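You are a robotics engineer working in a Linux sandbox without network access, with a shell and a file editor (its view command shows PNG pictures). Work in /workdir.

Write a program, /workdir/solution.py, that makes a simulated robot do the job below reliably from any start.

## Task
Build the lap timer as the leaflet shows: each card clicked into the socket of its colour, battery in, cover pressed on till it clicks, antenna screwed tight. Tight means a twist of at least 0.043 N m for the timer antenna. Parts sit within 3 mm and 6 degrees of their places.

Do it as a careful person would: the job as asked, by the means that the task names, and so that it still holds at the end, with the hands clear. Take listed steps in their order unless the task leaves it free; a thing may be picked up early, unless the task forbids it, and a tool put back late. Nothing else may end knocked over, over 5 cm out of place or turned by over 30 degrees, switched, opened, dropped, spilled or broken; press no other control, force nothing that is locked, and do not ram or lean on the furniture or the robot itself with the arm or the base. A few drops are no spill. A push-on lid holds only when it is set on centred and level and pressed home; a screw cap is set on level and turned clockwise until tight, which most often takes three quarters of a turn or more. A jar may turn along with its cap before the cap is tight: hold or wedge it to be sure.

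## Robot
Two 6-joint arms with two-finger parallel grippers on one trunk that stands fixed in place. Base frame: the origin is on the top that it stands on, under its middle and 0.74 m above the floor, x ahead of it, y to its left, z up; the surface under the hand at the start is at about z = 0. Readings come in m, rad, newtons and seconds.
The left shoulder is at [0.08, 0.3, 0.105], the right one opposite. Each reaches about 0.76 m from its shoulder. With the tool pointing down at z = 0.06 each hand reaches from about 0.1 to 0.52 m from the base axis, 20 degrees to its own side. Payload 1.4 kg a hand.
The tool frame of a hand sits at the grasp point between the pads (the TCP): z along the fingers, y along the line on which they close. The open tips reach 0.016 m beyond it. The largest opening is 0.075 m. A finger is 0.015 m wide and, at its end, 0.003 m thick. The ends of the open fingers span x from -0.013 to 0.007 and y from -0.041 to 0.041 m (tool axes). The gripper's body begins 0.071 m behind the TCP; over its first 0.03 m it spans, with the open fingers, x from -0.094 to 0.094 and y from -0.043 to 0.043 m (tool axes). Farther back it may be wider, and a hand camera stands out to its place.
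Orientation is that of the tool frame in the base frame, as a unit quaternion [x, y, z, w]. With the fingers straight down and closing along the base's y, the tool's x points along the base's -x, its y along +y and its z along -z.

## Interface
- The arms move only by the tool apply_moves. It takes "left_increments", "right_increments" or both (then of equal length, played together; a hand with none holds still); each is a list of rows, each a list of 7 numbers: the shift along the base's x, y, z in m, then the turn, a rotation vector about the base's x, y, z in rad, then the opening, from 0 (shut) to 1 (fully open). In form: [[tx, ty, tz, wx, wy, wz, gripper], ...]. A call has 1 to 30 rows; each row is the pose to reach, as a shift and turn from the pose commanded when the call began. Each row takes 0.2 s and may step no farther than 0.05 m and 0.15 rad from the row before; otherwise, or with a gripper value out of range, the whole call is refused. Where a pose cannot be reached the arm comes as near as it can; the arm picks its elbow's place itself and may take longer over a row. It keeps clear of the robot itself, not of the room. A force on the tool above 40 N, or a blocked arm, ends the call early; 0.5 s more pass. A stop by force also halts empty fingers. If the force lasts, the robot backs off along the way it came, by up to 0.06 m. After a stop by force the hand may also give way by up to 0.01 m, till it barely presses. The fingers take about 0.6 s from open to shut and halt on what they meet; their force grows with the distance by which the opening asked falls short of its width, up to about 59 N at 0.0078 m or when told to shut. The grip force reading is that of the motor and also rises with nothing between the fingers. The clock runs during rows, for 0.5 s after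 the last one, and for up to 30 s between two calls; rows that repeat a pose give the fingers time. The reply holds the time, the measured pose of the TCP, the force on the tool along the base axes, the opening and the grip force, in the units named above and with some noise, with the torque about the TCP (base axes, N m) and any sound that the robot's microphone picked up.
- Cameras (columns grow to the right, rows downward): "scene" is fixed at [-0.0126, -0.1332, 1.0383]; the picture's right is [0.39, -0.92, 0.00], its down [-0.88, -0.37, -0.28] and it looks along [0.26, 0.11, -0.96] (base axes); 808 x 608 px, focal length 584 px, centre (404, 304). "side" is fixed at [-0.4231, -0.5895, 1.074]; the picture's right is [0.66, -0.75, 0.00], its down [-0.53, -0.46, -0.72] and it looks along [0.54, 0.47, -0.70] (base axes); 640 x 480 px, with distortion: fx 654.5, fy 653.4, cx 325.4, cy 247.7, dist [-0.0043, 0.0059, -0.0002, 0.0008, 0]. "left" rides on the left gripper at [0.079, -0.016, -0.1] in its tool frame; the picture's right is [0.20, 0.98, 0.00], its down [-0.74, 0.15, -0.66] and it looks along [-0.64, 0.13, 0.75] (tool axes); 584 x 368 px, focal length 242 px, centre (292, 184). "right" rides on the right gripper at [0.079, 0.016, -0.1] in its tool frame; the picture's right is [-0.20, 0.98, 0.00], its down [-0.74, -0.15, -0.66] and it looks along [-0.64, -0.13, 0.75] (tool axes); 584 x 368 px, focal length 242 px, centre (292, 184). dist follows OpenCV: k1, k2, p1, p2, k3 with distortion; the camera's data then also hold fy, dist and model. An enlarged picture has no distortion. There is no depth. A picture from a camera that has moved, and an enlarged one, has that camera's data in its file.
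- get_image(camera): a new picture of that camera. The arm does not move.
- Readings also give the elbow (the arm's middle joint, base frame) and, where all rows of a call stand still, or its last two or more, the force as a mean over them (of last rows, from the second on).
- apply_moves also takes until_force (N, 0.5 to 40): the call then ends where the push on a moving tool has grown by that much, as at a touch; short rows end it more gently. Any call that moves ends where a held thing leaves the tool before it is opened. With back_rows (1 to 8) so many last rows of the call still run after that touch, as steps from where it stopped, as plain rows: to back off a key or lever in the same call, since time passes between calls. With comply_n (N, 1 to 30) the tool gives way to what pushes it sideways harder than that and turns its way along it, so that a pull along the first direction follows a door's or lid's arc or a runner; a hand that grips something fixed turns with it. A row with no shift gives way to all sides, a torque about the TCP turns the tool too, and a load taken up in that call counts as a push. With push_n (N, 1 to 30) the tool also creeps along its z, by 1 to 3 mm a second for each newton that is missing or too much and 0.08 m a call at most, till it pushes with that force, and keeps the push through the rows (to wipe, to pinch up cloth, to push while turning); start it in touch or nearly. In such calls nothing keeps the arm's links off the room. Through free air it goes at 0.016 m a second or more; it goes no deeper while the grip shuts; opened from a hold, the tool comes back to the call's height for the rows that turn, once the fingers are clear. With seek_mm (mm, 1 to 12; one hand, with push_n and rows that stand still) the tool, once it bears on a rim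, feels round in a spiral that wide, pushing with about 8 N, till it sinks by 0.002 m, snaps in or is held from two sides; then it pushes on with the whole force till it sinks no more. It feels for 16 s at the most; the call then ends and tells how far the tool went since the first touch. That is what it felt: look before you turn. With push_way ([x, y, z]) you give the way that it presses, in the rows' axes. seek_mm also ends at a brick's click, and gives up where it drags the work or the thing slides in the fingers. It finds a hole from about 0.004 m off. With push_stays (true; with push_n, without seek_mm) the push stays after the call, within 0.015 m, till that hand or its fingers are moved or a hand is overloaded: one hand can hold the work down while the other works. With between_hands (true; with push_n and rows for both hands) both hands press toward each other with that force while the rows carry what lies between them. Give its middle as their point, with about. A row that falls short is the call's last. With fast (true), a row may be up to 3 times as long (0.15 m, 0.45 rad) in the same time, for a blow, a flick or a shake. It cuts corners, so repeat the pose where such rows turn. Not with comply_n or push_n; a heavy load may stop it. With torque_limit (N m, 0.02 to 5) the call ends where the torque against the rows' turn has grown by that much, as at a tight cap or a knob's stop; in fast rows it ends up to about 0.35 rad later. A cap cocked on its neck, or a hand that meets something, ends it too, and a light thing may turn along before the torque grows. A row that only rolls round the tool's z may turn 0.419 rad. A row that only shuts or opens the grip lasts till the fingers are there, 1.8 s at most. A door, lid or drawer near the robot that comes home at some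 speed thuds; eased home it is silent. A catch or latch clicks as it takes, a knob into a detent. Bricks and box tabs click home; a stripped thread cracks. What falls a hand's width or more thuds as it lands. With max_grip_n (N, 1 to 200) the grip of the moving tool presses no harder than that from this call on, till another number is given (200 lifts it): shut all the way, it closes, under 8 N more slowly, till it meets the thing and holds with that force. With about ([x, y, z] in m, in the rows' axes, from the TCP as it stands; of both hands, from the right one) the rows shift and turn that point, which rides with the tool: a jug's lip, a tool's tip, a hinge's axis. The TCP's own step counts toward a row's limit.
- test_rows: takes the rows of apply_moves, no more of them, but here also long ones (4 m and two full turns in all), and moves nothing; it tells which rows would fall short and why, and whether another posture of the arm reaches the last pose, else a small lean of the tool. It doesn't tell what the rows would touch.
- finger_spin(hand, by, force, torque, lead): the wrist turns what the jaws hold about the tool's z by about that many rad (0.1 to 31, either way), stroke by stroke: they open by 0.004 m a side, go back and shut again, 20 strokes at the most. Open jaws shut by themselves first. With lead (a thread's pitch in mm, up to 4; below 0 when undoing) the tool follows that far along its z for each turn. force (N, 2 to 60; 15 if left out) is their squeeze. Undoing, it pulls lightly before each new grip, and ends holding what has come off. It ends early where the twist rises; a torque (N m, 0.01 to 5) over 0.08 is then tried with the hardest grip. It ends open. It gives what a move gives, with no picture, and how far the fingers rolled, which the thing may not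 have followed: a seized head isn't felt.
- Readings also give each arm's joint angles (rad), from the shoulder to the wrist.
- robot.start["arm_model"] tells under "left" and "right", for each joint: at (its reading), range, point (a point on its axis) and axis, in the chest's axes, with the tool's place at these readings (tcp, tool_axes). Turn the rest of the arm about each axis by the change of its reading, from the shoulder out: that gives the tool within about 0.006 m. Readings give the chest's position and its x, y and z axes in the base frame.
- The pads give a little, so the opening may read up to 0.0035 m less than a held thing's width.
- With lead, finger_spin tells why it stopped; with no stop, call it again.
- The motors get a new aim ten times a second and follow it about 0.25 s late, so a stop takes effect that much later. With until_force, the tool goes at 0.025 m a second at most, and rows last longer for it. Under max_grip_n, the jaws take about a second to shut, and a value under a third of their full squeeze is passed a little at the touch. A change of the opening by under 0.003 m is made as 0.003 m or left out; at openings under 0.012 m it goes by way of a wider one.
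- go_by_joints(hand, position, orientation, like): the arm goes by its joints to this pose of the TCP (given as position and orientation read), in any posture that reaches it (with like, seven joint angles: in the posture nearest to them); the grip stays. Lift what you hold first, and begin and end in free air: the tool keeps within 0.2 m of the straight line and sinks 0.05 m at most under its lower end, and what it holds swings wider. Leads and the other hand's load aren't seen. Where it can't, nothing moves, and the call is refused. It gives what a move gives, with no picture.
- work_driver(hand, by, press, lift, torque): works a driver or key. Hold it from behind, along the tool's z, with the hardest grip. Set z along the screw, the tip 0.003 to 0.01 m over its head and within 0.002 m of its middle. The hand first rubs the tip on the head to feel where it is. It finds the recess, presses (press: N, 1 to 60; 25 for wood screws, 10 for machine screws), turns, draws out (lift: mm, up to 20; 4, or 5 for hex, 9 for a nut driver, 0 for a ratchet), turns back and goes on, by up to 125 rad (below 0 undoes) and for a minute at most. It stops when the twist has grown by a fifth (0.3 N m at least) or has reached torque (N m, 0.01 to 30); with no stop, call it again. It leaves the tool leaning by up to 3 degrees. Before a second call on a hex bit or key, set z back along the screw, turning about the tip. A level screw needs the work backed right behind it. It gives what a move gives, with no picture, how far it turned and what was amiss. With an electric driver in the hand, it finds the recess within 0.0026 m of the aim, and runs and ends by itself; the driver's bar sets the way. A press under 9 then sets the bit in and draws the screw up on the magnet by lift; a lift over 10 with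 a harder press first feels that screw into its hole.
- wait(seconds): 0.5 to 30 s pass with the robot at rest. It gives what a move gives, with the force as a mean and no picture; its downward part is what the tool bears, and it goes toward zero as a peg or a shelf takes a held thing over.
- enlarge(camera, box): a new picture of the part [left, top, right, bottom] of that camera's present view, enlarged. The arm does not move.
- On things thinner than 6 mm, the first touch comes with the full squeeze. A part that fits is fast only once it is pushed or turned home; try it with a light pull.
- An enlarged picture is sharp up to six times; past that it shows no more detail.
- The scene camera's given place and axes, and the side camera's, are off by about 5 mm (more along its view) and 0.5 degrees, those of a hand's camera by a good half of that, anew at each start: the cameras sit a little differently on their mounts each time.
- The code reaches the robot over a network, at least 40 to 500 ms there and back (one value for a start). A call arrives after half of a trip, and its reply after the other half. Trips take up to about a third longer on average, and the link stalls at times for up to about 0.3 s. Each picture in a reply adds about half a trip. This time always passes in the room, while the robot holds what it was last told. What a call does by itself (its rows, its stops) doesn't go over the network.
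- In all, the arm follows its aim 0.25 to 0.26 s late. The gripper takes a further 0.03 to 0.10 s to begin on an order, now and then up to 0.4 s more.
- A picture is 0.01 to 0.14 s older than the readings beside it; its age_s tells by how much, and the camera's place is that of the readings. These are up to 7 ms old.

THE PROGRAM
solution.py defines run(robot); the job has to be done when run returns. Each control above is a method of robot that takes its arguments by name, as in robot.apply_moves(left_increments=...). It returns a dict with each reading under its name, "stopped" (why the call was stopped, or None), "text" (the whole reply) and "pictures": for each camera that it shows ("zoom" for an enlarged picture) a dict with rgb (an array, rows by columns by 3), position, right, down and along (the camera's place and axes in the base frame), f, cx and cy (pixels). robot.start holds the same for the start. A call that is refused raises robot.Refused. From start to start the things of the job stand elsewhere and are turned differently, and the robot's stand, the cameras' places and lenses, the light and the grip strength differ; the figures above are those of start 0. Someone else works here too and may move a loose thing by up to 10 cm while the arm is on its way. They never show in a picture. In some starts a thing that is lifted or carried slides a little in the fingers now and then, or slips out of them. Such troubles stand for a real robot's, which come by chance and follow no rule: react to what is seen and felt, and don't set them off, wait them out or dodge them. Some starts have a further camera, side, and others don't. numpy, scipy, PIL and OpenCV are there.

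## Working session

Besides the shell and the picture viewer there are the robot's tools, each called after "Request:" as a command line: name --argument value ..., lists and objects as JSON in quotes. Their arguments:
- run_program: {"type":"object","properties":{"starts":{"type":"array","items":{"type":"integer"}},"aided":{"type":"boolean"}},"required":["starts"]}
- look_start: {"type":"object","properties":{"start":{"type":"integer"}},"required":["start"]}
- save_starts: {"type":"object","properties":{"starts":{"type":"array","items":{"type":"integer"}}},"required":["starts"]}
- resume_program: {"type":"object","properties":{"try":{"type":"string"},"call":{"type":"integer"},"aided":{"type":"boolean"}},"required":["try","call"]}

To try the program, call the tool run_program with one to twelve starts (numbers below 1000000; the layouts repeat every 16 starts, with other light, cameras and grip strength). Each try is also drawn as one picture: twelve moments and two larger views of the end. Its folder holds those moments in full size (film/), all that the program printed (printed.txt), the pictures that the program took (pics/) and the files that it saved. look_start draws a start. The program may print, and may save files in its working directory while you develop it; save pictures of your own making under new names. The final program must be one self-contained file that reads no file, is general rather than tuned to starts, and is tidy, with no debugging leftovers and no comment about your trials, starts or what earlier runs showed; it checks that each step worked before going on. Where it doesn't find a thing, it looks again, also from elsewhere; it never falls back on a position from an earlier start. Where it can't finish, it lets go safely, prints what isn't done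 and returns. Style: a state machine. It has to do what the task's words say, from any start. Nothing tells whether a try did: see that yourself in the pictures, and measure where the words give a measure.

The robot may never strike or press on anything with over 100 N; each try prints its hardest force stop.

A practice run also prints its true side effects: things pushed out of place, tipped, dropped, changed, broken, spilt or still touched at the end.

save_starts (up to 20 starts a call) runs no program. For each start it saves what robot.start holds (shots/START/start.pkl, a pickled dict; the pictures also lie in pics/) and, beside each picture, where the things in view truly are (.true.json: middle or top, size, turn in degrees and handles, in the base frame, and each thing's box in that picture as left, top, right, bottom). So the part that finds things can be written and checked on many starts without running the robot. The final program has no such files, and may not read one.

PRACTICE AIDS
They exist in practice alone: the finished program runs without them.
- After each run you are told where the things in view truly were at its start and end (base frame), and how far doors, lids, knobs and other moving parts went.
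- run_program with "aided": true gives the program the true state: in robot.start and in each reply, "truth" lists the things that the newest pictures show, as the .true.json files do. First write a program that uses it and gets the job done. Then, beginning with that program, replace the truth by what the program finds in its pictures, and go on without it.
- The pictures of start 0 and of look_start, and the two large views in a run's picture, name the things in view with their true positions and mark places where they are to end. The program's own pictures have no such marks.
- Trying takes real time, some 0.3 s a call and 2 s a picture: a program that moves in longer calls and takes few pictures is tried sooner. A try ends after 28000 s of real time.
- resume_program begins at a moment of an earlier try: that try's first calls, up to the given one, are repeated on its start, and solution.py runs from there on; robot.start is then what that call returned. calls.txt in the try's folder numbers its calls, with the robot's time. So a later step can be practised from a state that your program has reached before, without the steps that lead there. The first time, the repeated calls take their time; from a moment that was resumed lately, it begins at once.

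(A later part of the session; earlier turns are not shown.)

```bash
cd /workdir; cut -c1-250 runs/029_start3/log.txt | grep -v "timer q" | head -70
```

```text
APPROACH blue card call=290 t=0 real=1
    test 26 left hand would fall short: row 17 (row 17: joint 6 at its end (1 is at the shoulder); short by 0.014 m and 3.491 rad; another posture of the arm reaches the last pose)
    grip plan left score -0.1 direct None open 0.004 tilt 15 [0.014 0.171 0.019] [ 0.104 -0.017  0.   ]
      fit#0 [3] blue card q 0.99 n 134 moved [-0.7 -0.4 -1.8 -2.8  2.   6. ] at [ 38.4 169.8   3.7] 0.0s
    test 9 left hand would fall short: row 6, 7, 8, 9 (row 6: the arm would meet the robot's body; short by 0.019 m and 0.0 rad; another posture of the arm reaches the last pose)
    test 9 left hand would fall short: row 2, 3, 4, 5, 6, 7, 8, 9 (row 2: the arm would meet the robot's body; short by 0.007 m and 0.0 rad; another posture of the arm reaches the last pose)
    test 9 left hand would fall short: row 6, 7, 8, 9 (row 6: the arm would meet the robot's body; short by 0.011 m and 0.0 rad; no clear posture reaches the last pose from here)
    test 9 left hand would fall short: row 2, 3, 4, 5, 6, 7, 8, 9 (row 2: the arm would meet the robot's body; short by 0.007 m and 0.0 rad; another posture of the arm reaches the last pose)
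    test 9 left hand would fall short: row 6, 7, 8, 9 (row 6: the arm would meet the robot's body; short by 0.019 m and 0.0 rad; another posture of the arm reaches the last pose)
    test 10 left hand would fall short: row 3, 4, 5, 6, 7, 8, 9, 10 (row 3: the arm would meet the robot's body; short by 0.006 m and 0.07 rad; no clear posture reaches the last pose from here; it does with the tool turned by [0.262, -0.052, 0.0] rad
    test 9 left hand would fall short: row 6, 7, 8, 9 (row 6: the arm would meet the robot's body; short by 0.025 m and 0.0 rad; another posture of the arm reaches the last pose)
    test 9 left hand would fall short: row 6, 7, 8, 9 (row 6: the arm would meet the robot's body; short by 0.011 m and 0.0 rad; no clear posture reaches the last pose from here; it does with the tool turned by [0.506, 0.157, 0.0] rad about the base 
    test 9 left hand would fall short: row 6, 7, 8, 9 (row 6: the arm would meet the robot's body; short by 0.024 m and 0.0 rad; no clear posture reaches the last pose from here; it does with the tool turned by [0.244, 0.07, 0.0] rad about the base a
    test 21 left hand would fall short: row 14, 15, 16, 17, 18, 19, 20, 21 (row 14: the arm would meet the robot's body; short by 0.006 m and 0.122 rad; another posture of the arm reaches the last pose)
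    test 10 left hand would fall short: row 3, 4, 5, 6, 7, 8, 9, 10 (row 3: the arm would meet the robot's body; short by 0.005 m and 0.052 rad; another posture of the arm reaches the last pose)
    test 10 left hand would fall short: row 3, 4, 5, 6, 7, 8, 9, 10 (row 3: the arm would meet the robot's body; short by 0.006 m and 0.07 rad; no clear posture reaches the last pose from here; it does with the tool turned by [0.436, 0.262, 0.087] ra
    test 9 left hand would fall short: row 6, 7, 8, 9 (row 6: the arm would meet the robot's body; short by 0.015 m and 0.0 rad; no clear posture reaches the last pose from here)
    test 10 left hand would fall short: row 7, 8, 9, 10 (row 7: the arm would meet the robot's body; short by 0.006 m and 0.0 rad; another posture of the arm reaches the last pose)
    test 21 left hand would fall short: row 14, 15, 16, 17, 18, 19, 20, 21 (row 14: the arm would meet the robot's body; short by 0.006 m and 0.122 rad; another posture of the arm reaches the last pose)
    test 19 left hand would fall short: row 8, 9, 10, 11, 12, 13, 14, 15, 16, 17, 18, 19 (row 8: the arm would meet the robot's body; short by 0.003 m and 0.122 rad; another posture of the arm reaches the last pose)
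    grip plan left score -0.4 direct None open 0.004 tilt 15 [0.008 0.168 0.019] [ 0.104 -0.016  0.   ]
      fit#1 [4] blue card q 1.00 n 156 moved [-0.8 -0.1  2.5 -0.4  0.3  6.1] at [ 42.4 171.1   8. ] 0.1s
    test 9 left hand would fall short: row 2, 3, 4, 5, 6, 7, 8, 9 (row 2: the arm would meet the robot's body; short by 0.013 m and 0.0 rad; another posture of the arm reaches the last pose)
    test 9 left hand would fall short: row 2, 3, 4, 5, 6, 7, 8, 9 (row 2: the arm would meet the robot's body; short by 0.014 m and 0.105 rad; another posture of the arm reaches the last pose)
    test 9 left hand would fall short: row 2, 3, 4, 5, 6, 7, 8, 9 (row 2: the arm would meet the robot's body; short by 0.014 m and 0.0 rad; another posture of the arm reaches the last pose)
    test 9 left hand would fall short: row 2, 3, 4, 5, 6, 7, 8, 9 (row 2: the arm would meet the robot's body; short by 0.013 m and 0.0 rad; another posture of the arm reaches the last pose)
    test 9 left hand would fall short: row 2, 3, 4, 5, 6, 7, 8, 9 (row 2: the arm would meet the robot's body; short by 0.012 m and 0.087 rad; another posture of the arm reaches the last pose)
    test 9 left hand would fall short: row 3, 4, 5, 6, 7, 8, 9 (row 3: the arm would meet the robot's body; short by 0.022 m and 0.0 rad; another posture of the arm reaches the last pose)
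    test 9 left hand would fall short: row 2, 3, 4, 5, 6, 7, 8, 9 (row 2: the arm would meet the robot's body; short by 0.014 m and 0.0 rad; another posture of the arm reaches the last pose)
    test 9 left hand would fall short: row 2, 3, 4, 5, 6, 7, 8, 9 (row 2: the arm would meet the robot's body; short by 0.014 m and 0.105 rad; another posture of the arm reaches the last pose)
    test 9 left hand would fall short: row 2, 3, 4, 5, 6, 7, 8, 9 (row 2: the arm would meet the robot's body; short by 0.013 m and 0.087 rad; another posture of the arm reaches the last pose)
    test 9 left hand would fall short: row 2, 3, 4, 5, 6, 7, 8, 9 (row 2: the arm would meet the robot's body; short by 0.012 m and 0.087 rad; another posture of the arm reaches the last pose)
    test 9 left hand would fall short: row 3, 4, 5, 6, 7, 8, 9 (row 3: the arm would meet the robot's body; short by 0.022 m and 0.0 rad; another posture of the arm reaches the last pose)
    test 9 left hand would fall short: row 2, 3, 4, 5, 6, 7, 8, 9 (row 2: the arm would meet the robot's body; short by 0.016 m and 0.105 rad; another posture of the arm reaches the last pose)
    test 9 left hand would fall short: row 2, 3, 4, 5, 6, 7, 8, 9 (row 2: the arm would meet the robot's body; short by 0.016 m and 0.105 rad; another posture of the arm reaches the last pose)
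    test 9 left hand would fall short: row 2, 3, 4, 5, 6, 7, 8, 9 (row 2: the arm would meet the robot's body; short by 0.013 m and 0.087 rad; another posture of the arm reaches the last pose)
    test 9 left hand would fall short: row 2, 3, 4, 5, 6, 7, 8, 9 (row 2: the arm would meet the robot's body; short by 0.015 m and 0.0 rad; another posture of the arm reaches the last pose)
    test 9 left hand would fall short: row 2, 3, 4, 5, 6, 7, 8, 9 (row 2: the arm would meet the robot's body; short by 0.015 m and 0.0 rad; another posture of the arm reaches the last pose)
    test 20 left hand would fall short: row 6, 7, 8, 9, 10, 11, 12, 13, 14, 15, 16, 17, 18, 19, 20 (row 6: the arm would meet the robot's body; short by 0.004 m and 0.175 rad; no clear posture reaches the last pose from here; it does with the tool tu
    test 12 left hand would fall short: row 4, 5, 6, 7, 8, 9, 10, 11, 12 (row 4: the arm would meet the robot's body; short by 0.004 m and 0.07 rad; another posture of the arm reaches the last pose)
    grip plan left score -0.9 direct None open 0.004 tilt 0 [0.011 0.17  0.02 ] [ 0.104 -0.016  0.   ]
      fit#2 [5] blue card q 1.00 n 156 moved [ 0.4 -0.5 -0.9  1.3  0.2  6.6] at [ 41.5 170.5   4.6] 0.0s
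    test 9 left hand would fall short: row 2, 3, 4, 5, 6, 7, 8, 9 (row 2: the arm would meet the robot's body; short by 0.013 m and 0.0 rad; another posture of the arm reaches the last pose)
    test 10 left hand would fall short: row 3, 4, 5, 6, 7, 8, 9, 10 (row 3: the arm would meet the robot's body; short by 0.012 m and 0.087 rad; another posture of the arm reaches the last pose)
    test 9 left hand would fall short: row 2, 3, 4, 5, 6, 7, 8, 9 (row 2: the arm would meet the robot's body; short by 0.013 m and 0.0 rad; no clear posture reaches the last pose from here)
    test 9 left hand would fall short: row 2, 3, 4, 5, 6, 7, 8, 9 (row 2: the arm would meet the robot's body; short by 0.013 m and 0.087 rad; another posture of the arm reaches the last pose)
    test 10 left hand would fall short: row 3, 4, 5, 6, 7, 8, 9, 10 (row 3: the arm would meet the robot's body; short by 0.012 m and 0.087 rad; no clear posture reaches the last pose from here)
    test 9 left hand would fall short: row 2, 3, 4, 5, 6, 7, 8, 9 (row 2: the arm would meet the robot's body; short by 0.013 m and 0.087 rad; no clear posture reaches the last pose from here)
    test 14 left hand would fall short: row 6, 7, 8, 9, 10, 11, 12, 13, 14 (row 6: the arm would meet the robot's body; short by 0.005 m and 0.122 rad; another posture of the arm reaches the last pose)
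    grip plan left score -1.2 direct None open 0.004 tilt 15 [0.012 0.177 0.019] [ 0.104 -0.015  0.   ]
      fit#3 [6] blue card q 0.86 n 134 moved [ 0.1 -0.   0.8 -0.4  0.3  5.8] at [ 40.3 172.    6.3] 0.1s
    test 9 left hand would fall short: row 2, 3, 4, 5, 6, 7, 8, 9 (row 2: the arm would meet the robot's body; short by 0.012 m and 0.0 rad; another posture of the arm reaches the last pose)
    test 9 left hand would fall short: row 2, 3, 4, 5, 6, 7, 8, 9 (row 2: the arm would meet the robot's body; short by 0.012 m and 0.0 rad; another posture of the arm reaches the last pose)
    test 9 left hand would fall short: row 2, 3, 4, 5, 6, 7, 8, 9 (row 2: the arm would meet the robot's body; short by 0.011 m and 0.0 rad; another posture of the arm reaches the last pose)
    test 20 left hand would fall short: row 11, 12, 13, 14, 15, 16, 17, 18, 19, 20 (row 11: the arm would meet the robot's body; short by 0.005 m and 0.175 rad; no clear posture reaches the last pose from here)
    test 15 left hand would fall short: row 12, 13, 14, 15 (row 12: the arm would meet the robot's body; short by 0.003 m and 0.0 rad; another posture of the arm reaches the last pose)
    test 10 left hand would fall short: row 4, 5, 6, 7 (row 4: the arm would meet the robot's body; short by 0.017 m and 0.0 rad; another posture of the arm reaches the last pose)
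    test 15 left hand would fall short: row 13, 14, 15 (row 13: the arm would meet the robot's body; short by 0.012 m and 0.0 rad; no clear posture reaches the last pose from here)
    test 14 left hand would fall short: row 3, 4, 5, 6, 7, 8, 9, 10, 11, 12, 13, 14 (row 3: the arm would meet the robot's body; short by 0.006 m and 0.192 rad; another posture of the arm reaches the last pose)
    grip plan left score -0.4 direct None open 0.004 tilt 15 [0.01  0.167 0.019] [ 0.104 -0.017  0.   ]
  !! Trouble('there is no steady view of the blue card')
RECOVER blue card call=349 t=653 real=131
FIND blue card call=349 t=653 real=131
      fit#4 [8] blue card q 0.83 n 113 moved [-1.4 -1.6 -8.9  0.5  0.3  5.8] at [ 39.2 169.8  -3.4] 1.1s
APPROACH blue card call=352 t=675 real=138
    test 27 left hand would fall short: row 16, 19, 20, 21, 22, 23, 24, 25, 26, 27 (row 16: the arm would meet the robot's body; short by 0.019 m and 5.358 rad; no clear posture reaches the last pose from here; it does with the tool turned by [0.262,
    test 27 left hand would fall short: row 16, 19, 20, 21, 22, 23, 24, 25, 26, 27 (row 16: the arm would meet the robot's body; short by 0.019 m and 5.358 rad; no clear posture reaches the last pose from here)
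    test 26 left hand would fall short: row 20, 21, 22, 23 (row 20: the arm would meet the robot's body; short by 0.014 m and 0.0 rad; another posture of the arm reaches the last pose)
    test 25 left hand would fall short: row 19, 20, 21, 22, 23, 24, 25 (row 19: the arm would meet the robot's body; short by 0.021 m and 0.017 rad; another posture of the arm reaches the last pose)
    test 28 left hand would fall short: row 19, 20, 21, 22, 23, 24, 25, 26, 27, 28 (row 19: joint 4, 6 at its end (1 is at the shoulder); short by 0.013 m and 3.595 rad; another posture of the arm reaches the last pose)
```

```bash
cd /workdir; ls; wc -l src/*.py; cat dev/debug.py; cat build.sh
```

```text
__pycache__
build.sh
dev
mont.py
pics
runs
shots
solution.py
src
src_020
src_025
src_026
src_027
start0
   96 src/p1_geometry.py
  287 src/p2_vision.py
  212 src/p3_things.py
  305 src/p4_arms.py
  342 src/p5_eyes.py
  257 src/p6_plans.py
  392 src/p7_job.py
 1891 total


# ---- development hooks (not part of the final program)
import pickle, time, os, sys
np.set_printoptions(precision=3, suppress=True, linewidth=200)
DBG = dict(n=0, log=open('log.txt', 'w'), robot=None, clock=0, keep=[])
SKIP = ()
LIMIT = 4200
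RESUME = '/workdir/runs/027_start3/state0290APPROACH.pkl'
STOP = lambda job, name: job.part.name == 'white card' or sum(job.visits.values()) > 14
DROPS = 0
NO_SIDE = .5
def log(*a):
    print(*a, file=DBG['log'], flush=True)
def six(p): return (untwist(p) / np.repeat([MM, DEG], 3)).round(1)
_View = View.__init__
def _view_init(self, picture, gains, pose, screens=(), balls=np.zeros((0, 4))):
    _View(self, picture, gains, pose, screens, balls)
    DBG['n'] += 1; self.id = DBG['n']
    cv2.imwrite(f'v{self.id:03d}.png', picture['rgb'][..., ::-1])
    pickle.dump(dict(pic={k: v for k, v in picture.items() if k != 'rgb'}, gains=gains, pose=pose, balls=balls, hands=[(a.width, a.tool) for a in DBG['job'].arms], screens=[(p, m) for s, p, m in screens]), open(f'v{self.id:03d}.pkl', 'wb'))
    watchdog()
View.__init__ = _view_init
class Overtime(BaseException): pass
def watchdog():
    if time.time() - DBG['t0'] > LIMIT or DBG['clock'] > 6000: raise Overtime()
_fit = fit
def fit(views, shape, guess, doubt, reach=6, others=(), enough=.85):
    t = time.time(); r = _fit(views, shape, guess, doubt, reach, others, enough)
    names = {id(t.shape): t.name for t in DBG['job'].things}
    DBG['keep'].append(dict(views=[(v.id, v.pose, bool(v.screens)) for v in views], name=names.get(id(shape), 'other'), guess=guess, freedom=doubt, reach=reach, others=[(names[id(s)], p) for s, p in others], result=tuple(r)))
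    log(f'      fit#{len(DBG["keep"]) - 1}', [v.id for v in views], names.get(id(shape), 'other'), 'q %.2f n %d' % r[1:], 'moved', six(inv(guess) @ r.pose), 'at', (r.pose[:3, 3] * 1000).round(1), '%.1fs' % (time.time() - t))
    return r
_take = Arm.take
def _take2(self, reply, freely=True):
    DBG['clock'] = reply['clock']; watchdog()
    notes = [l for l in reply['text'].split('\n') if l and not l.startswith(('left_', 'right_', 'chest', 'clock', 'stops so far')) and 'stops so far' not in l and 'joints allow' not in l]
    if notes or reply['stopped']: log('    note', self.side, reply['clock'], notes, reply['stopped'])
    return _take(self, reply, freely)
Arm.take = _take2
_play = Arm.play
def _play2(self, qs, **o):
    DBG.setdefault('plays', []).append(dict(side=self.side, clock=DBG['clock'], qs=np.array(qs), start=self.joints, other=self.other.joints, offsets=self.offsets, correction=self.correction, things=[(t.name, t.pose) for t in self.things], held=self.held and (self.held.name, self.in_hand), opening=self.opening))
    if DROPS and self.held and self.opening == 0 and not o and len(qs) >= 4 and DBG['state'] in ('GRASP', 'LAY_DOWN', 'HAND_OVER', 'ALIGN') and self.held.name not in DBG['dropped']:
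        hit = np.nonzero(DBG['rng'].random(len(qs)) < DROPS * (1 if self.held.kind == 'card' else 2.5))[0]
        if len(hit) and np.abs(qs[-1] - qs[0]).max() > .02:
            DBG['dropped'].add(self.held.name); _play(self, qs[:hit[0] + 1])
            log('  FORCED DROP', self.held.name, DBG['state'], ((self.tool @ self.in_hand)[:3, 3] * 1000).round())
            self.opening = self.held_width + 12 * MM; _play(self, [self.aim] * 2); self.opening = 0
            return _play(self, [self.aim] * 7, max_grip_n=10)
    return _play(self, qs, **o)
Arm.play = _play2
_grip = Arm.grip
def _grip2(self, opening, **o):
    _grip(self, opening, **o); log('    grip', self.side, opening, '->', self.width, self.reply[self.side + '_grip_force'])
Arm.grip = _grip2
_best = Planner.best_grip
def _best2(self, part):
    g = _best(self, part); log('    grip plan', g.arm.side, 'score %.1f' % g.score, 'direct', g.direct, 'open', round(g.opening, 3), 'tilt %.0f' % (np.arccos(min(1, -g.tool[2, 2])) / DEG), g.tool[:3, 3], g.sweep); return g
Planner.best_grip = _best2
for _s in State:
    if hasattr(Job, _s.name.lower()):
        def _wrap(f, name):
            def g(self):
                log(f'{name} {self.part.name if self.part else ""} call={DBG["calls"]} t={DBG["clock"]:.0f} real={time.time() - DBG["t0"]:.0f}')
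                DBG['state'] = name
                if STOP and STOP(self, name): raise Overtime()
                dump(self, name)
                try: r = f(self)
                except Exception as e: log('  !!', repr(e)); raise
                if name == 'CALIBRATE': log('  offsets', [((a.offsets / DEG).round(1), six(a.stand)) for a in self.arms], 'timer', six(self.timer.pose))
                if name in ('SURVEY', 'SCOUT'): log('  rig %.2f things' % self.eyes.rig_score, [(t.name, None if t.pose is None else (t.pose[:3, 3] * 1000).round().astype(int).tolist() + [round(heading(t.pose, Z) / DEG)]) for t in self.things])
                return r
            return g
        setattr(Job, _s.name.lower(), _wrap(getattr(Job, _s.name.lower()), _s.name))
ARM = 'offsets stand correction mount in_hand held_width aim opening adrift heard joints width reply'.split()
def dump(job, name):
    d = dict(state=name, clock=DBG['clock'], part=job.part and job.part.name, seat=job.seat, rolled=job.rolled, failed=job.failed and job.failed.name,
             grip=job.grip and tuple(job.grip._replace(arm=job.grip.arm.side)),
             arms=[({k: getattr(a, k) for k in ARM}, a.held and a.held.name) for a in job.arms],
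             cams=[(c.correction, c.anchored) for c in job.eyes.fixed], overview=job.eyes.overview and job.eyes.overview.id,
             things=[(t.name, t.pose, getattr(t, 'fitted', None), getattr(t, 'fallen', None)) for t in job.things],
             last={t.name: t.last_seen for t in job.things}, firsts=[v.id for v in job.eyes.first_views.values()], rig_score=job.eyes.rig_score)
    for a, _ in d['arms']: a['reply'] = {k: v for k, v in a['reply'].items() if k != 'pictures'}
    pickle.dump(d, open(f'state{DBG["calls"]:04d}{name}.pkl', 'wb'))
def restore(job, path):
    d = pickle.load(open(path, 'rb'))
    for name, pose, fitted, fallen in d['things']:
        if name == 'leaflet': job.things.append(make_leaflet()); job.eyes.leaflets.append(job.things[-1])
        t = [t for t in job.things if t.name == name][-1]
        t.pose, t.fitted, t.fallen = pose, fitted, fallen
        t.last_seen = d.get('last', {}).get(name, np.r_[(d['arms'][0][0]['reply']['left_position'])[:2], 0])
    job.eyes.rig_score = d.get('rig_score', .3)
    if 'last' not in d: job.stand.pose = levelled(d['arms'][0][0]['stand'], 0)
    by = {t.name: t for t in job.things}; by[None] = None
    for a, (fields, held) in zip(job.arms, d['arms']): vars(a).update(fields); a.held = by[held]
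    for c, (c.correction, c.anchored) in zip(job.eyes.fixed, d['cams']): pass
    job.part, job.seat, job.rolled, job.failed = by[d['part']], d['seat'], d['rolled'], d['failed'] and State[d['failed']]
    if d['grip']: job.grip = Grip(*d['grip']); job.grip = job.grip._replace(arm=job.left if job.grip.arm == 'left' else job.right)
    def old(k):
        f = f'{os.path.dirname(path)}/v{k:03d}'; v = pickle.load(open(f + '.pkl', 'rb'))
        return View(dict(v['pic'], rgb=cv2.imread(f + '.png')[..., ::-1]), v['gains'], v['pose'])
    job.eyes.overview = old(d['overview'])
    job.eyes.first_views = {c: old(k) for c, k in zip(job.eyes.fixed, d.get('firsts', [1]))}
    return State[d['state']]
class Counting:
    def __init__(self, robot, start): self.r, self.start, self.Refused = robot, start, robot.Refused
    def __getattr__(self, name):
        def call(**k):
            r = getattr(self.r, name)(**k); DBG['calls'] += 1
            if name == 'test_rows' and 'short' in r['text']: log('    test', len(list(k.values())[0]), r['text'][:420].replace('\n', ' | '))
            return r
        return call
def run(robot):
    DBG['t0'] = time.time(); DBG['calls'] = int(os.path.basename(RESUME)[5:9]) if RESUME else 0
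    start = pickle.load(open(os.path.dirname(RESUME) + '/first.pkl', 'rb')) if RESUME else dict(robot.start)
    if not RESUME and int(start['pictures']['scene']['rgb'].sum()) % 100 < 100 * NO_SIDE: start['pictures'] = {k: v for k, v in start['pictures'].items() if k != 'side'}; print('NO SIDE'); log('NO SIDE')
    pickle.dump(start, open('first.pkl', 'wb'))
    job = DBG['job'] = Job(Counting(robot, start))
    _choose = job.choose
    def choose():
        job.parts = [p for p in job.parts if not any(k in p.name for k in SKIP)]
        return _choose()
    job.choose = choose
    DBG['rng'] = np.random.default_rng(int(start['pictures']['scene']['rgb'].sum())); DBG['dropped'] = set()
    try:
        job.run(restore(job, RESUME) if RESUME else State.SURVEY)
        while DROPS and job.part and not job.part.fitted and job.part in job.parts:
            log('  GAVE UP', job.part.name); job.parts.remove(job.part); job.run(State.CHOOSE)
    except Overtime: print('WATCHDOG')
    finally: pickle.dump(DBG['keep'], open('fits.pkl', 'wb')); pickle.dump(DBG.get('plays'), open('plays.pkl', 'wb')); log('end real', round(time.time() - DBG['t0']))
#!/bin/sh
cd /workdir; cat src/p*.py > solution.py; [ "$1" = final ] || cat dev/debug.py >> solution.py; python3 -m py_compile solution.py && wc -l solution.py
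```

```bash
cd /workdir; cat src/p1*.py src/p4*.py
```

```text
"""Builds the lap timer: five cards, battery, cover and antenna.

Things are found by matching their shapes to the pictures. The cards lie flat, so the right hand picks
each one up by its edges and gives it to the left hand, which fits every part. A part that the proper
hand cannot take where it lies is first laid down elsewhere. Job, at the end, is the state machine.

Poses are 4 x 4 matrices in metres; shapes are written in millimetres.
"""
import contextlib
import copy
import enum
import functools
import itertools
import re
from collections import Counter, namedtuple

import cv2
import numpy as np
from scipy.optimize import least_squares
from scipy.spatial import ConvexHull
from scipy.spatial.transform import Rotation

# ---------------------------------------------------------------------------------------- geometry

MM = 1e-3
DEG = np.pi / 180
X, Y, Z = range(3)


def frame(axes=np.eye(3), origin=(0, 0, 0)):
    pose = np.eye(4)
    pose[:3, :3], pose[:3, 3] = axes, origin
    return pose


def shift(x=0., y=0., z=0.):
    """A translation given in millimetres."""
    return frame(origin=(x * MM, y * MM, z * MM))


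def turn(axis, angle):
    """A rotation about X, Y or Z, or a stack of them for an array of angles."""
    i, j = (axis + 1) % 3, (axis + 2) % 3
    pose = np.tile(np.eye(4), np.shape(angle) + (1, 1))
    pose[..., i, i] = pose[..., j, j] = np.cos(angle)
    pose[..., j, i], pose[..., i, j] = np.sin(angle), -np.sin(angle)
    return pose


def inv(pose):
    return frame(pose[:3, :3].T, -pose[:3, :3].T @ pose[:3, 3])


def carry(pose, points):
    return np.asarray(points) @ np.swapaxes(pose[..., :3, :3], -1, -2) + (
        pose[:3, 3] if pose.ndim == 2 else pose[:, None, :3, 3])


def twist(six):
    """The pose for a shift and a rotation vector."""
    return frame(Rotation.from_rotvec(six[3:]).as_matrix(), six[:3])


def untwist(pose):
    return np.r_[pose[:3, 3], Rotation.from_matrix(pose[:3, :3]).as_rotvec()]


def apart(a, b):
    """Distance and angle between two poses."""
    six = untwist(inv(a) @ b)
    return np.linalg.norm(six[:3]), np.linalg.norm(six[3:])


def blend(a, b, share):
    return a @ twist(share * untwist(inv(a) @ b))


def levelled(pose, height):
    """The pose stood exactly on whichever of its axes is nearest to upright, at the given height."""
    up = pose[:3, np.abs(pose[Z, :3]).argmax()]
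    up = up * np.sign(up[Z])
    axis = np.cross(up, (0, 0, 1))
    lean = Rotation.from_rotvec(axis / np.sinc(np.arccos(min(up[Z], 1)) / np.pi)).as_matrix()
    return frame(lean @ pose[:3, :3], (*pose[:2, 3], height))


def heading(pose, up):
    """The compass direction of a pose that has the given axis upright."""
    axis = pose[:3, Y if up == X else X]
    return np.arctan2(axis[Y], axis[X])


def ramp(value, low, high):
    return np.clip((value - low) / (high - low), 0, 1)


# -------------------------------------------------------------------------------------------- arms

LIMITS = np.array([(-2.583, 3.019), (-1.536, 2.059), (.035, 3.054), (-1.536, 1.536), (.035, 3.107), (-2.059, 2.059)])
STICTION = np.array([4, 10, 9, 4, 6, 6]) * 1e-3  # how far each joint trails its aim, rad
REST = np.array([-.8, -.6, 1.9, 1.2, 1.57, 0])
FULL_OPENING = 75 * MM
ELBOW_ROOM = 32 * MM  # the robot keeps its arms about this far apart by itself
TIPS = 16  # mm from the tool's origin to the fingertips


class Trouble(Exception):
    """A step did not work out."""


class Blocked(Trouble):
    """A hand met something before it got where it should."""


@functools.lru_cache(64)
def hand_balls(width, sign):
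    """Balls (x, y, z, radius) that fill the hand, in the tool frame."""
    balls = [(x, y * max(25, width / 2 / MM + 8), -86, 22) for x in (-75, -45, -15) for y in (-1, 0, 1)]
    balls += [(-44, 0, -125, 38), (-44, 0, -170, 38),
              (92, -16 * sign, -106, 22), (55, -10 * sign, -108, 14), (22, -5 * sign, -108, 14)]
    for z in (14.5, 11, 7, 3, -1, -5, -10, -16, -24, -34, -50):
        back, front, thick = (np.interp(z, (-68, -40, -10, 14.5), edge)
                              for edge in ((-88, -53, -24.3, -6), (11, 9.2, 8.3, 7.5), (28, 17, 6.4, 3)))
        balls += [(x, side * (width / MM + thick) / 2, z, thick / 2) for side in (1, -1)
                  for x in np.linspace(back + thick / 2, front - thick / 2, 4)]
    return np.array(balls) * MM


def surface(thing):
    """Points all over a thing's blocks, in its own frame."""
    return np.array([point for spans in thing.blocks for point in itertools.product(
        *(np.linspace(*span, 2 + int(np.ptp(span) / (20 * MM))) for span in spans))])


def around(thing, things):
    """The other things whose places are known."""
    return [other for other in things if other is not thing and other.pose is not None]


def gaps_to_things(balls, things):
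    """How near the balls come to each of the things, up to 0.1 m."""
    gaps, balls = [], balls.reshape(-1, 4)
    for thing in things:
        local, low, high = carry(inv(thing.pose), balls[:, :3]), thing.blocks[..., 0], thing.blocks[..., 1]
        near = np.all((local > thing.low - .1) & (local < thing.high + .1), 1)
        outside = np.maximum(low[:, None] - local[near], local[near] - high[:, None])
        gaps.append(np.min(np.linalg.norm(np.maximum(outside, 0), axis=-1) + np.minimum(outside.max(-1), 0) - balls[near, 3], initial=.1))
    return gaps


def as_balls(points):
    return np.pad(points, ((0, 0), (0, 1)))


def gap_between(these, those):
    """The least gap between two sets of balls, posture by posture."""
    a, b = these[..., :3], np.swapaxes(those[..., :3], 1, 2)
    squares = np.sum(a ** 2, 2, keepdims=True) - 2 * a @ b + np.sum(b ** 2, 1, keepdims=True)
    return (np.sqrt(np.maximum(squares, 0)) - these[..., 3:] - those[:, None, :, 3]).min()


class Arm:
    """One arm. Joint angles are in terms of its readings. Poses are true ones, through the joints' offsets and
    a correction: that of its stand, or one that its camera has found for the place where the hand is at work."""

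    def __init__(self, robot, side, things):
        self.robot, self.side, self.things = robot, side, things
        self.sign = 1 if side == 'left' else -1
        self.other, self.rng = None, np.random.default_rng(0)
        self.offsets, self.stand, self.correction = np.zeros(6), np.eye(4), np.eye(4)
        self.held, self.in_hand, self.held_width = None, None, 0
        self.read(robot.start)
        self.mount = inv(self.forward(self.joints)) @ camera_pose(robot.start['pictures'][side])
        self.aim, self.opening, self.adrift, self.heard = self.joints, FULL_OPENING, True, ''

    # Kinematics

    def links(self, q):
        q = np.moveaxis(q, -1, 0)
        upper = shift(60, 300 * self.sign, 105) @ turn(Z, -self.sign * q[0]) @ shift(20) @ turn(Y, q[1])
        fore = upper @ shift(z=264) @ turn(Y, q[2])
        wrist = fore @ shift(-60, 0, 245) @ turn(Y, q[3])
        cuff = wrist @ shift(z=73.9) @ turn(X, -self.sign * (q[4] - np.pi / 2))
        return upper, fore, wrist, cuff @ turn(Z, -self.sign * q[5]) @ shift(44, 0, 166.3)

    def forward(self, q):
        return self.links(q)[-1]

    def inverse(self, pose):
        cuff = pose[:3, 3] - pose[:3, :3] @ (44 * MM, 0, 166.3 * MM) - (.06, .3 * self.sign, .105)
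        swing = np.arctan2(cuff[Y], cuff[X])
        axes = turn(Z, -swing) @ pose
        pitch, yaw = np.arctan2(axes[X, Z], axes[Z, Z]) % (2 * np.pi), np.arcsin(np.clip(-axes[Y, Z], -1, 1))
        axes = turn(X, -yaw) @ turn(Y, -pitch) @ axes
        out, up = np.hypot(*cuff[:2]) - .02 - .0739 * np.sin(pitch), cuff[Z] - .0739 * np.cos(pitch)
        upper, fore = .264, np.hypot(.06, .245)
        cosine = (out ** 2 + up ** 2 - upper ** 2 - fore ** 2) / (2 * upper * fore)
        bend = np.arccos(np.clip(cosine, -1, 1))
        shoulder = np.arctan2(out, up) - np.arctan2(fore * np.sin(bend), upper + fore * np.cos(bend))
        elbow = bend + np.arctan2(.06, .245) if cosine < .97 else np.nan
        return np.array([-self.sign * swing, shoulder, elbow, pitch - shoulder - elbow,
                         np.pi / 2 - self.sign * yaw, -self.sign * np.arctan2(axes[Y, X], axes[X, X])])

    def solve(self, poses, spare=.05):
        """Joint angles for true poses, or None if one is out of reach."""
        found = []
        for pose in poses:
            found.append(self.inverse(inv(self.correction) @ pose) - self.offsets)
            if not self.spare(found[-1]) >= spare:
                return None
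        return np.array(found)

    @staticmethod
    def spare(q):
        return np.minimum(q - LIMITS[:, 0], LIMITS[:, 1] - q).min()

    @property
    def tool(self):
        return self.correction @ self.forward(self.joints + self.offsets)

    # Keeping clear

    def balls(self, qs, opening=None):
        """Balls (x, y, z, radius), for each posture, that fill the hand with its load, the forearm and the upper arm."""
        upper, fore, wrist, tool = self.correction @ np.array(self.links(np.atleast_2d(qs) + self.offsets))
        hand = hand_balls(opening or self.opening or self.width, self.sign)
        if self.held:
            hand = np.vstack([hand, as_balls(carry(self.in_hand, surface(self.held)))])
        groups = ([(tool, hand)],
                  [(wrist, [(0, 0, z, .046) for z in (0, .04, .074)]),
                   (fore, [(0, 0, 0, .055)] + [(-.06, 0, z, .042) for z in (.04, .09, .14, .19)])],
                  [(upper, [(0, 0, 0, .05)] + [(-.02, 0, z, .046) for z in (.05, .09, .13, .17, .21)])])
        return [np.concatenate([np.dstack([carry(link, np.array(balls)[:, :3]), np.tile(np.array(balls)[:, 3], (len(link), 1))])
                                for link, balls in group], 1) for group in groups]

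    def gaps(self, qs, opening=None, ignore=(), alone=False):
        """The least gaps, over some postures, to each thing, the bench, the arm itself and the other arm, which
        is at rest if this one works alone. The bench counts as deeper than it is, the other arm as thicker."""
        hand, forearm, upper_arm = self.balls(qs, opening)
        balls = np.hstack([hand, forearm])
        things = [thing for thing in self.things
                  if thing.pose is not None and thing not in (self.held, self.other.held, *ignore)]
        to_other = gap_between(balls, np.hstack(self.other.balls(REST if alone else self.other.joints))) - ELBOW_ROOM
        return np.r_[gaps_to_things(balls, things), (balls[..., Z] - balls[..., 3]).min() + 4 * MM, gap_between(hand, upper_arm), to_other]

    def clearance(self, qs, **options):
        return self.gaps(qs, **options).min()

    def spaced(self, way, step, angle=.12):
        """Postures along a chain of them, at most a step and an angle of the tool apart."""
        postures = []
        for a, b in zip(way, way[1:]):
            shares = np.linspace(0, 1, 25)
            tools = self.forward(a + shares[:, None] * (b - a))
            lengths = np.linalg.norm(np.diff(tools[:, :3, 3], axis=0), axis=1) / step
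            angles = np.linalg.norm(np.diff(tools[:, :3, :3], axis=0), axis=(1, 2)) / np.sqrt(2) / angle
            effort = np.r_[0, np.cumsum(np.max([lengths, angles, np.full(24, np.abs(b - a).max() / 24 / .15)], 0) + 1e-6)]
            marks = np.linspace(0, effort[-1], int(effort[-1]) + 2)[1:]
            postures += list(a + np.interp(marks, effort, shares)[:, None] * (b - a))
        return np.array(postures)

    def route(self, goal):
        """A chain of postures to the goal that keeps clear of everything known."""
        start, rng = self.joints, self.rng
        at_ends = self.gaps([start, goal]) - MM
        need = np.minimum(at_ends, np.r_[np.full(len(at_ends) - 3, 20), 45, 10, 20] * MM)
        if np.any(self.gaps(goal) < np.r_[np.zeros(len(need) - 1), -ELBOW_ROOM] + MM):
            raise Trouble(f'the {self.side} hand has no room where it should go')
        for attempt in range(600):
            shares = [[]] + [[.5], [.05], [.95], [.1, .9], [.3, .7]] * 120
            spread = .05 + attempt / 900
            bias = np.array([0, -1, 0, 0, 0, 0]) * spread
            stops = [np.clip(start + share * (goal - start) + bias + rng.normal(0, spread, 6) * (.7, .6, .6, .6, .4, .4),
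                             LIMITS[:, 0] + .05, LIMITS[:, 1] - .05) for share in shares[attempt]]
            way = [start, *stops, goal]
            if all(np.all(self.gaps(self.spaced(way, *fineness)) >= need) for fineness in ((.06, .5), (.01, .1))):
                return way
        raise Trouble(f'there is no free way for the {self.side} hand')

    # Moving

    def read(self, reply):
        self.reply = reply
        pose = frame(Rotation.from_quat(reply[f'{self.side}_orientation']).as_matrix(), reply[f'{self.side}_position'])
        self.joints, self.width = self.inverse(pose), reply[f'{self.side}_width']

    def take(self, reply, freely=True):
        """Takes in a reply, and tells why the arm stopped early, if it did. Unless it ran freely, its aim is no
        longer known exactly."""
        self.read(reply)
        self.heard += ''.join(line for line in reply['text'].splitlines() if line.startswith('heard'))
        stopped = reply['stopped'] or ('out of reach' if 'out of reach' in reply['text'] else None)
        if stopped or not freely:
            self.aim, self.adrift = self.joints, True
        if self.held and self.opening == 0 and self.width < min(self.held_width - 5 * MM, self.held_width / 2):
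            part, self.held = self.held, None
            part.lose(self.tool)
            raise Trouble(f'the {part.name} slipped from the {self.side} hand')
        return stopped

    def rows(self, qs, opening):
        origin = self.forward(self.aim)
        return {f'{self.side}_increments': [
            [*(pose[:3, 3] - origin[:3, 3]).tolist(), *Rotation.from_matrix(pose[:3, :3] @ origin[:3, :3].T).as_rotvec().tolist(),
             float(min(opening / FULL_OPENING, 1))] for pose in self.forward(np.array(qs))]}

    def meets_body(self, qs, opening):
        """Whether the robot would refuse any of these postures for being too near its own body. That may stay
        open, if it refuses the direct way to them already."""
        lead_up = list(self.spaced([self.aim, qs[0]], .15, .5)[:-1])
        text = self.robot.test_rows(**self.rows(lead_up + list(qs), opening))['text']
        short = re.search(r'short: row ([\d, ]+)\(.*body', text)
        refused = [int(row) - len(lead_up) for row in short[1].split(',')] if short else []
        return any(row > 0 for row in refused) and (0 not in refused or 'no clear posture' in text)

    def play(self, qs, **options):
        """Runs through postures as rows. Tells why it stopped early, if it did."""
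        for first in range(0, len(qs), 30):
            batch = qs[first:first + 30]
            reply = self.robot.apply_moves(**self.rows(batch, self.opening), **options)
            self.aim = batch[-1]
            stopped = self.take(reply, freely='push_n' not in options)
            if stopped:
                return stopped
        return None

    def grip(self, opening, **options):
        self.opening = opening
        self.play([self.aim] * (7 if opening == 0 else 2), **options)

    def push(self, force, rows=10, **options):
        """Bears straight down."""
        self.play([self.aim] * rows, push_n=force, push_way=[0, 0, -1], **options)

    def ease_off(self):
        """Takes a push off, which would otherwise drive the hand on as it lets go."""
        self.push(1, rows=6)
        self.regain_aim()

    def regain_aim(self):
        """Makes the aim known again by sending the arm to where it is."""
        q = np.clip(self.joints, LIMITS[:, 0] + .02, LIMITS[:, 1] - .02)
        pose = self.forward(q)
        with contextlib.suppress(self.robot.Refused):
            if self.adrift:
                self.take(self.robot.go_by_joints(hand=self.side, position=pose[:3, 3].tolist(), like=np.insert(q, 2, 0).tolist(),
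                                                  orientation=Rotation.from_matrix(pose[:3, :3]).as_quat().tolist()))
                self.aim, self.adrift = q, False

    def travel(self, goal):
        """Goes to a posture through free air."""
        for _ in range(3):
            self.regain_aim()
            stopped = self.play(self.spaced([self.aim] + self.route(goal)[1:], .025 if self.held else .04))
            if stopped not in (None, 'out of reach'):
                raise Trouble(f'the {self.side} arm was stopped: {stopped}')
            if np.abs(self.joints - goal).max() < .05:
                return
            self.adrift = True
        raise Trouble(f'the {self.side} arm did not get where it should')

    def rest(self, swing=REST[0]):
        """Folds up out of the way."""
        goal = np.r_[swing, REST[1:]]
        if np.abs(self.joints - goal).max() > .05:
            self.travel(goal)
        self.correction = self.stand

    def line(self, start, target, step):
        distance, angle = apart(start, target)
        count = int(max(distance, .1 * angle) / step) + 1
        qs = self.solve([blend(start, target, k / count) for k in range(1, count + 1)], spare=.005)
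        if qs is None:
            raise Trouble(f'the {self.side} hand cannot reach')
        return qs

    def glide(self, *targets, step=8 * MM, boldness=.7):
        """Goes straight from pose to pose, each joint's aim running ahead by what its friction holds back."""
        joints, aims = self.joints, [self.aim]
        for start, target in zip((self.tool, *targets), targets):
            qs = self.line(start, target, step)
            way, lead, joints = qs[-1] - joints, aims[-1] - joints, qs[-1]
            wanted = np.sign(way) * np.clip(lead * np.sign(way), boldness * STICTION, 2 * STICTION)
            qs = np.where(np.abs(way) > .0015, qs + wanted, qs - way + .3 * np.clip(lead, -STICTION, STICTION))
            aims += [*self.spaced([aims[-1], qs[0]], .04), *qs[1:]]
        return self.play(aims[1:])

    def settle(self, target, tolerance=MM, point=np.eye(4)):
        """Glides, less boldly each time, until the readings put a point of the tool within the tolerance."""
        for boldness in np.geomspace(.7, .15, 8):
            distance, angle = apart(self.tool @ point, target @ point)
            if distance < tolerance and angle < tolerance / (60 * MM):
                return
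            stopped = self.glide(target, boldness=boldness)
            if stopped not in (None, 'out of reach'):
                raise Trouble(f'the {self.side} hand was stopped: {stopped}')
            tolerance *= 1.08
        if apart(self.tool, target)[0] > 4 * MM:
            raise Blocked(f'the {self.side} hand is blocked')
```

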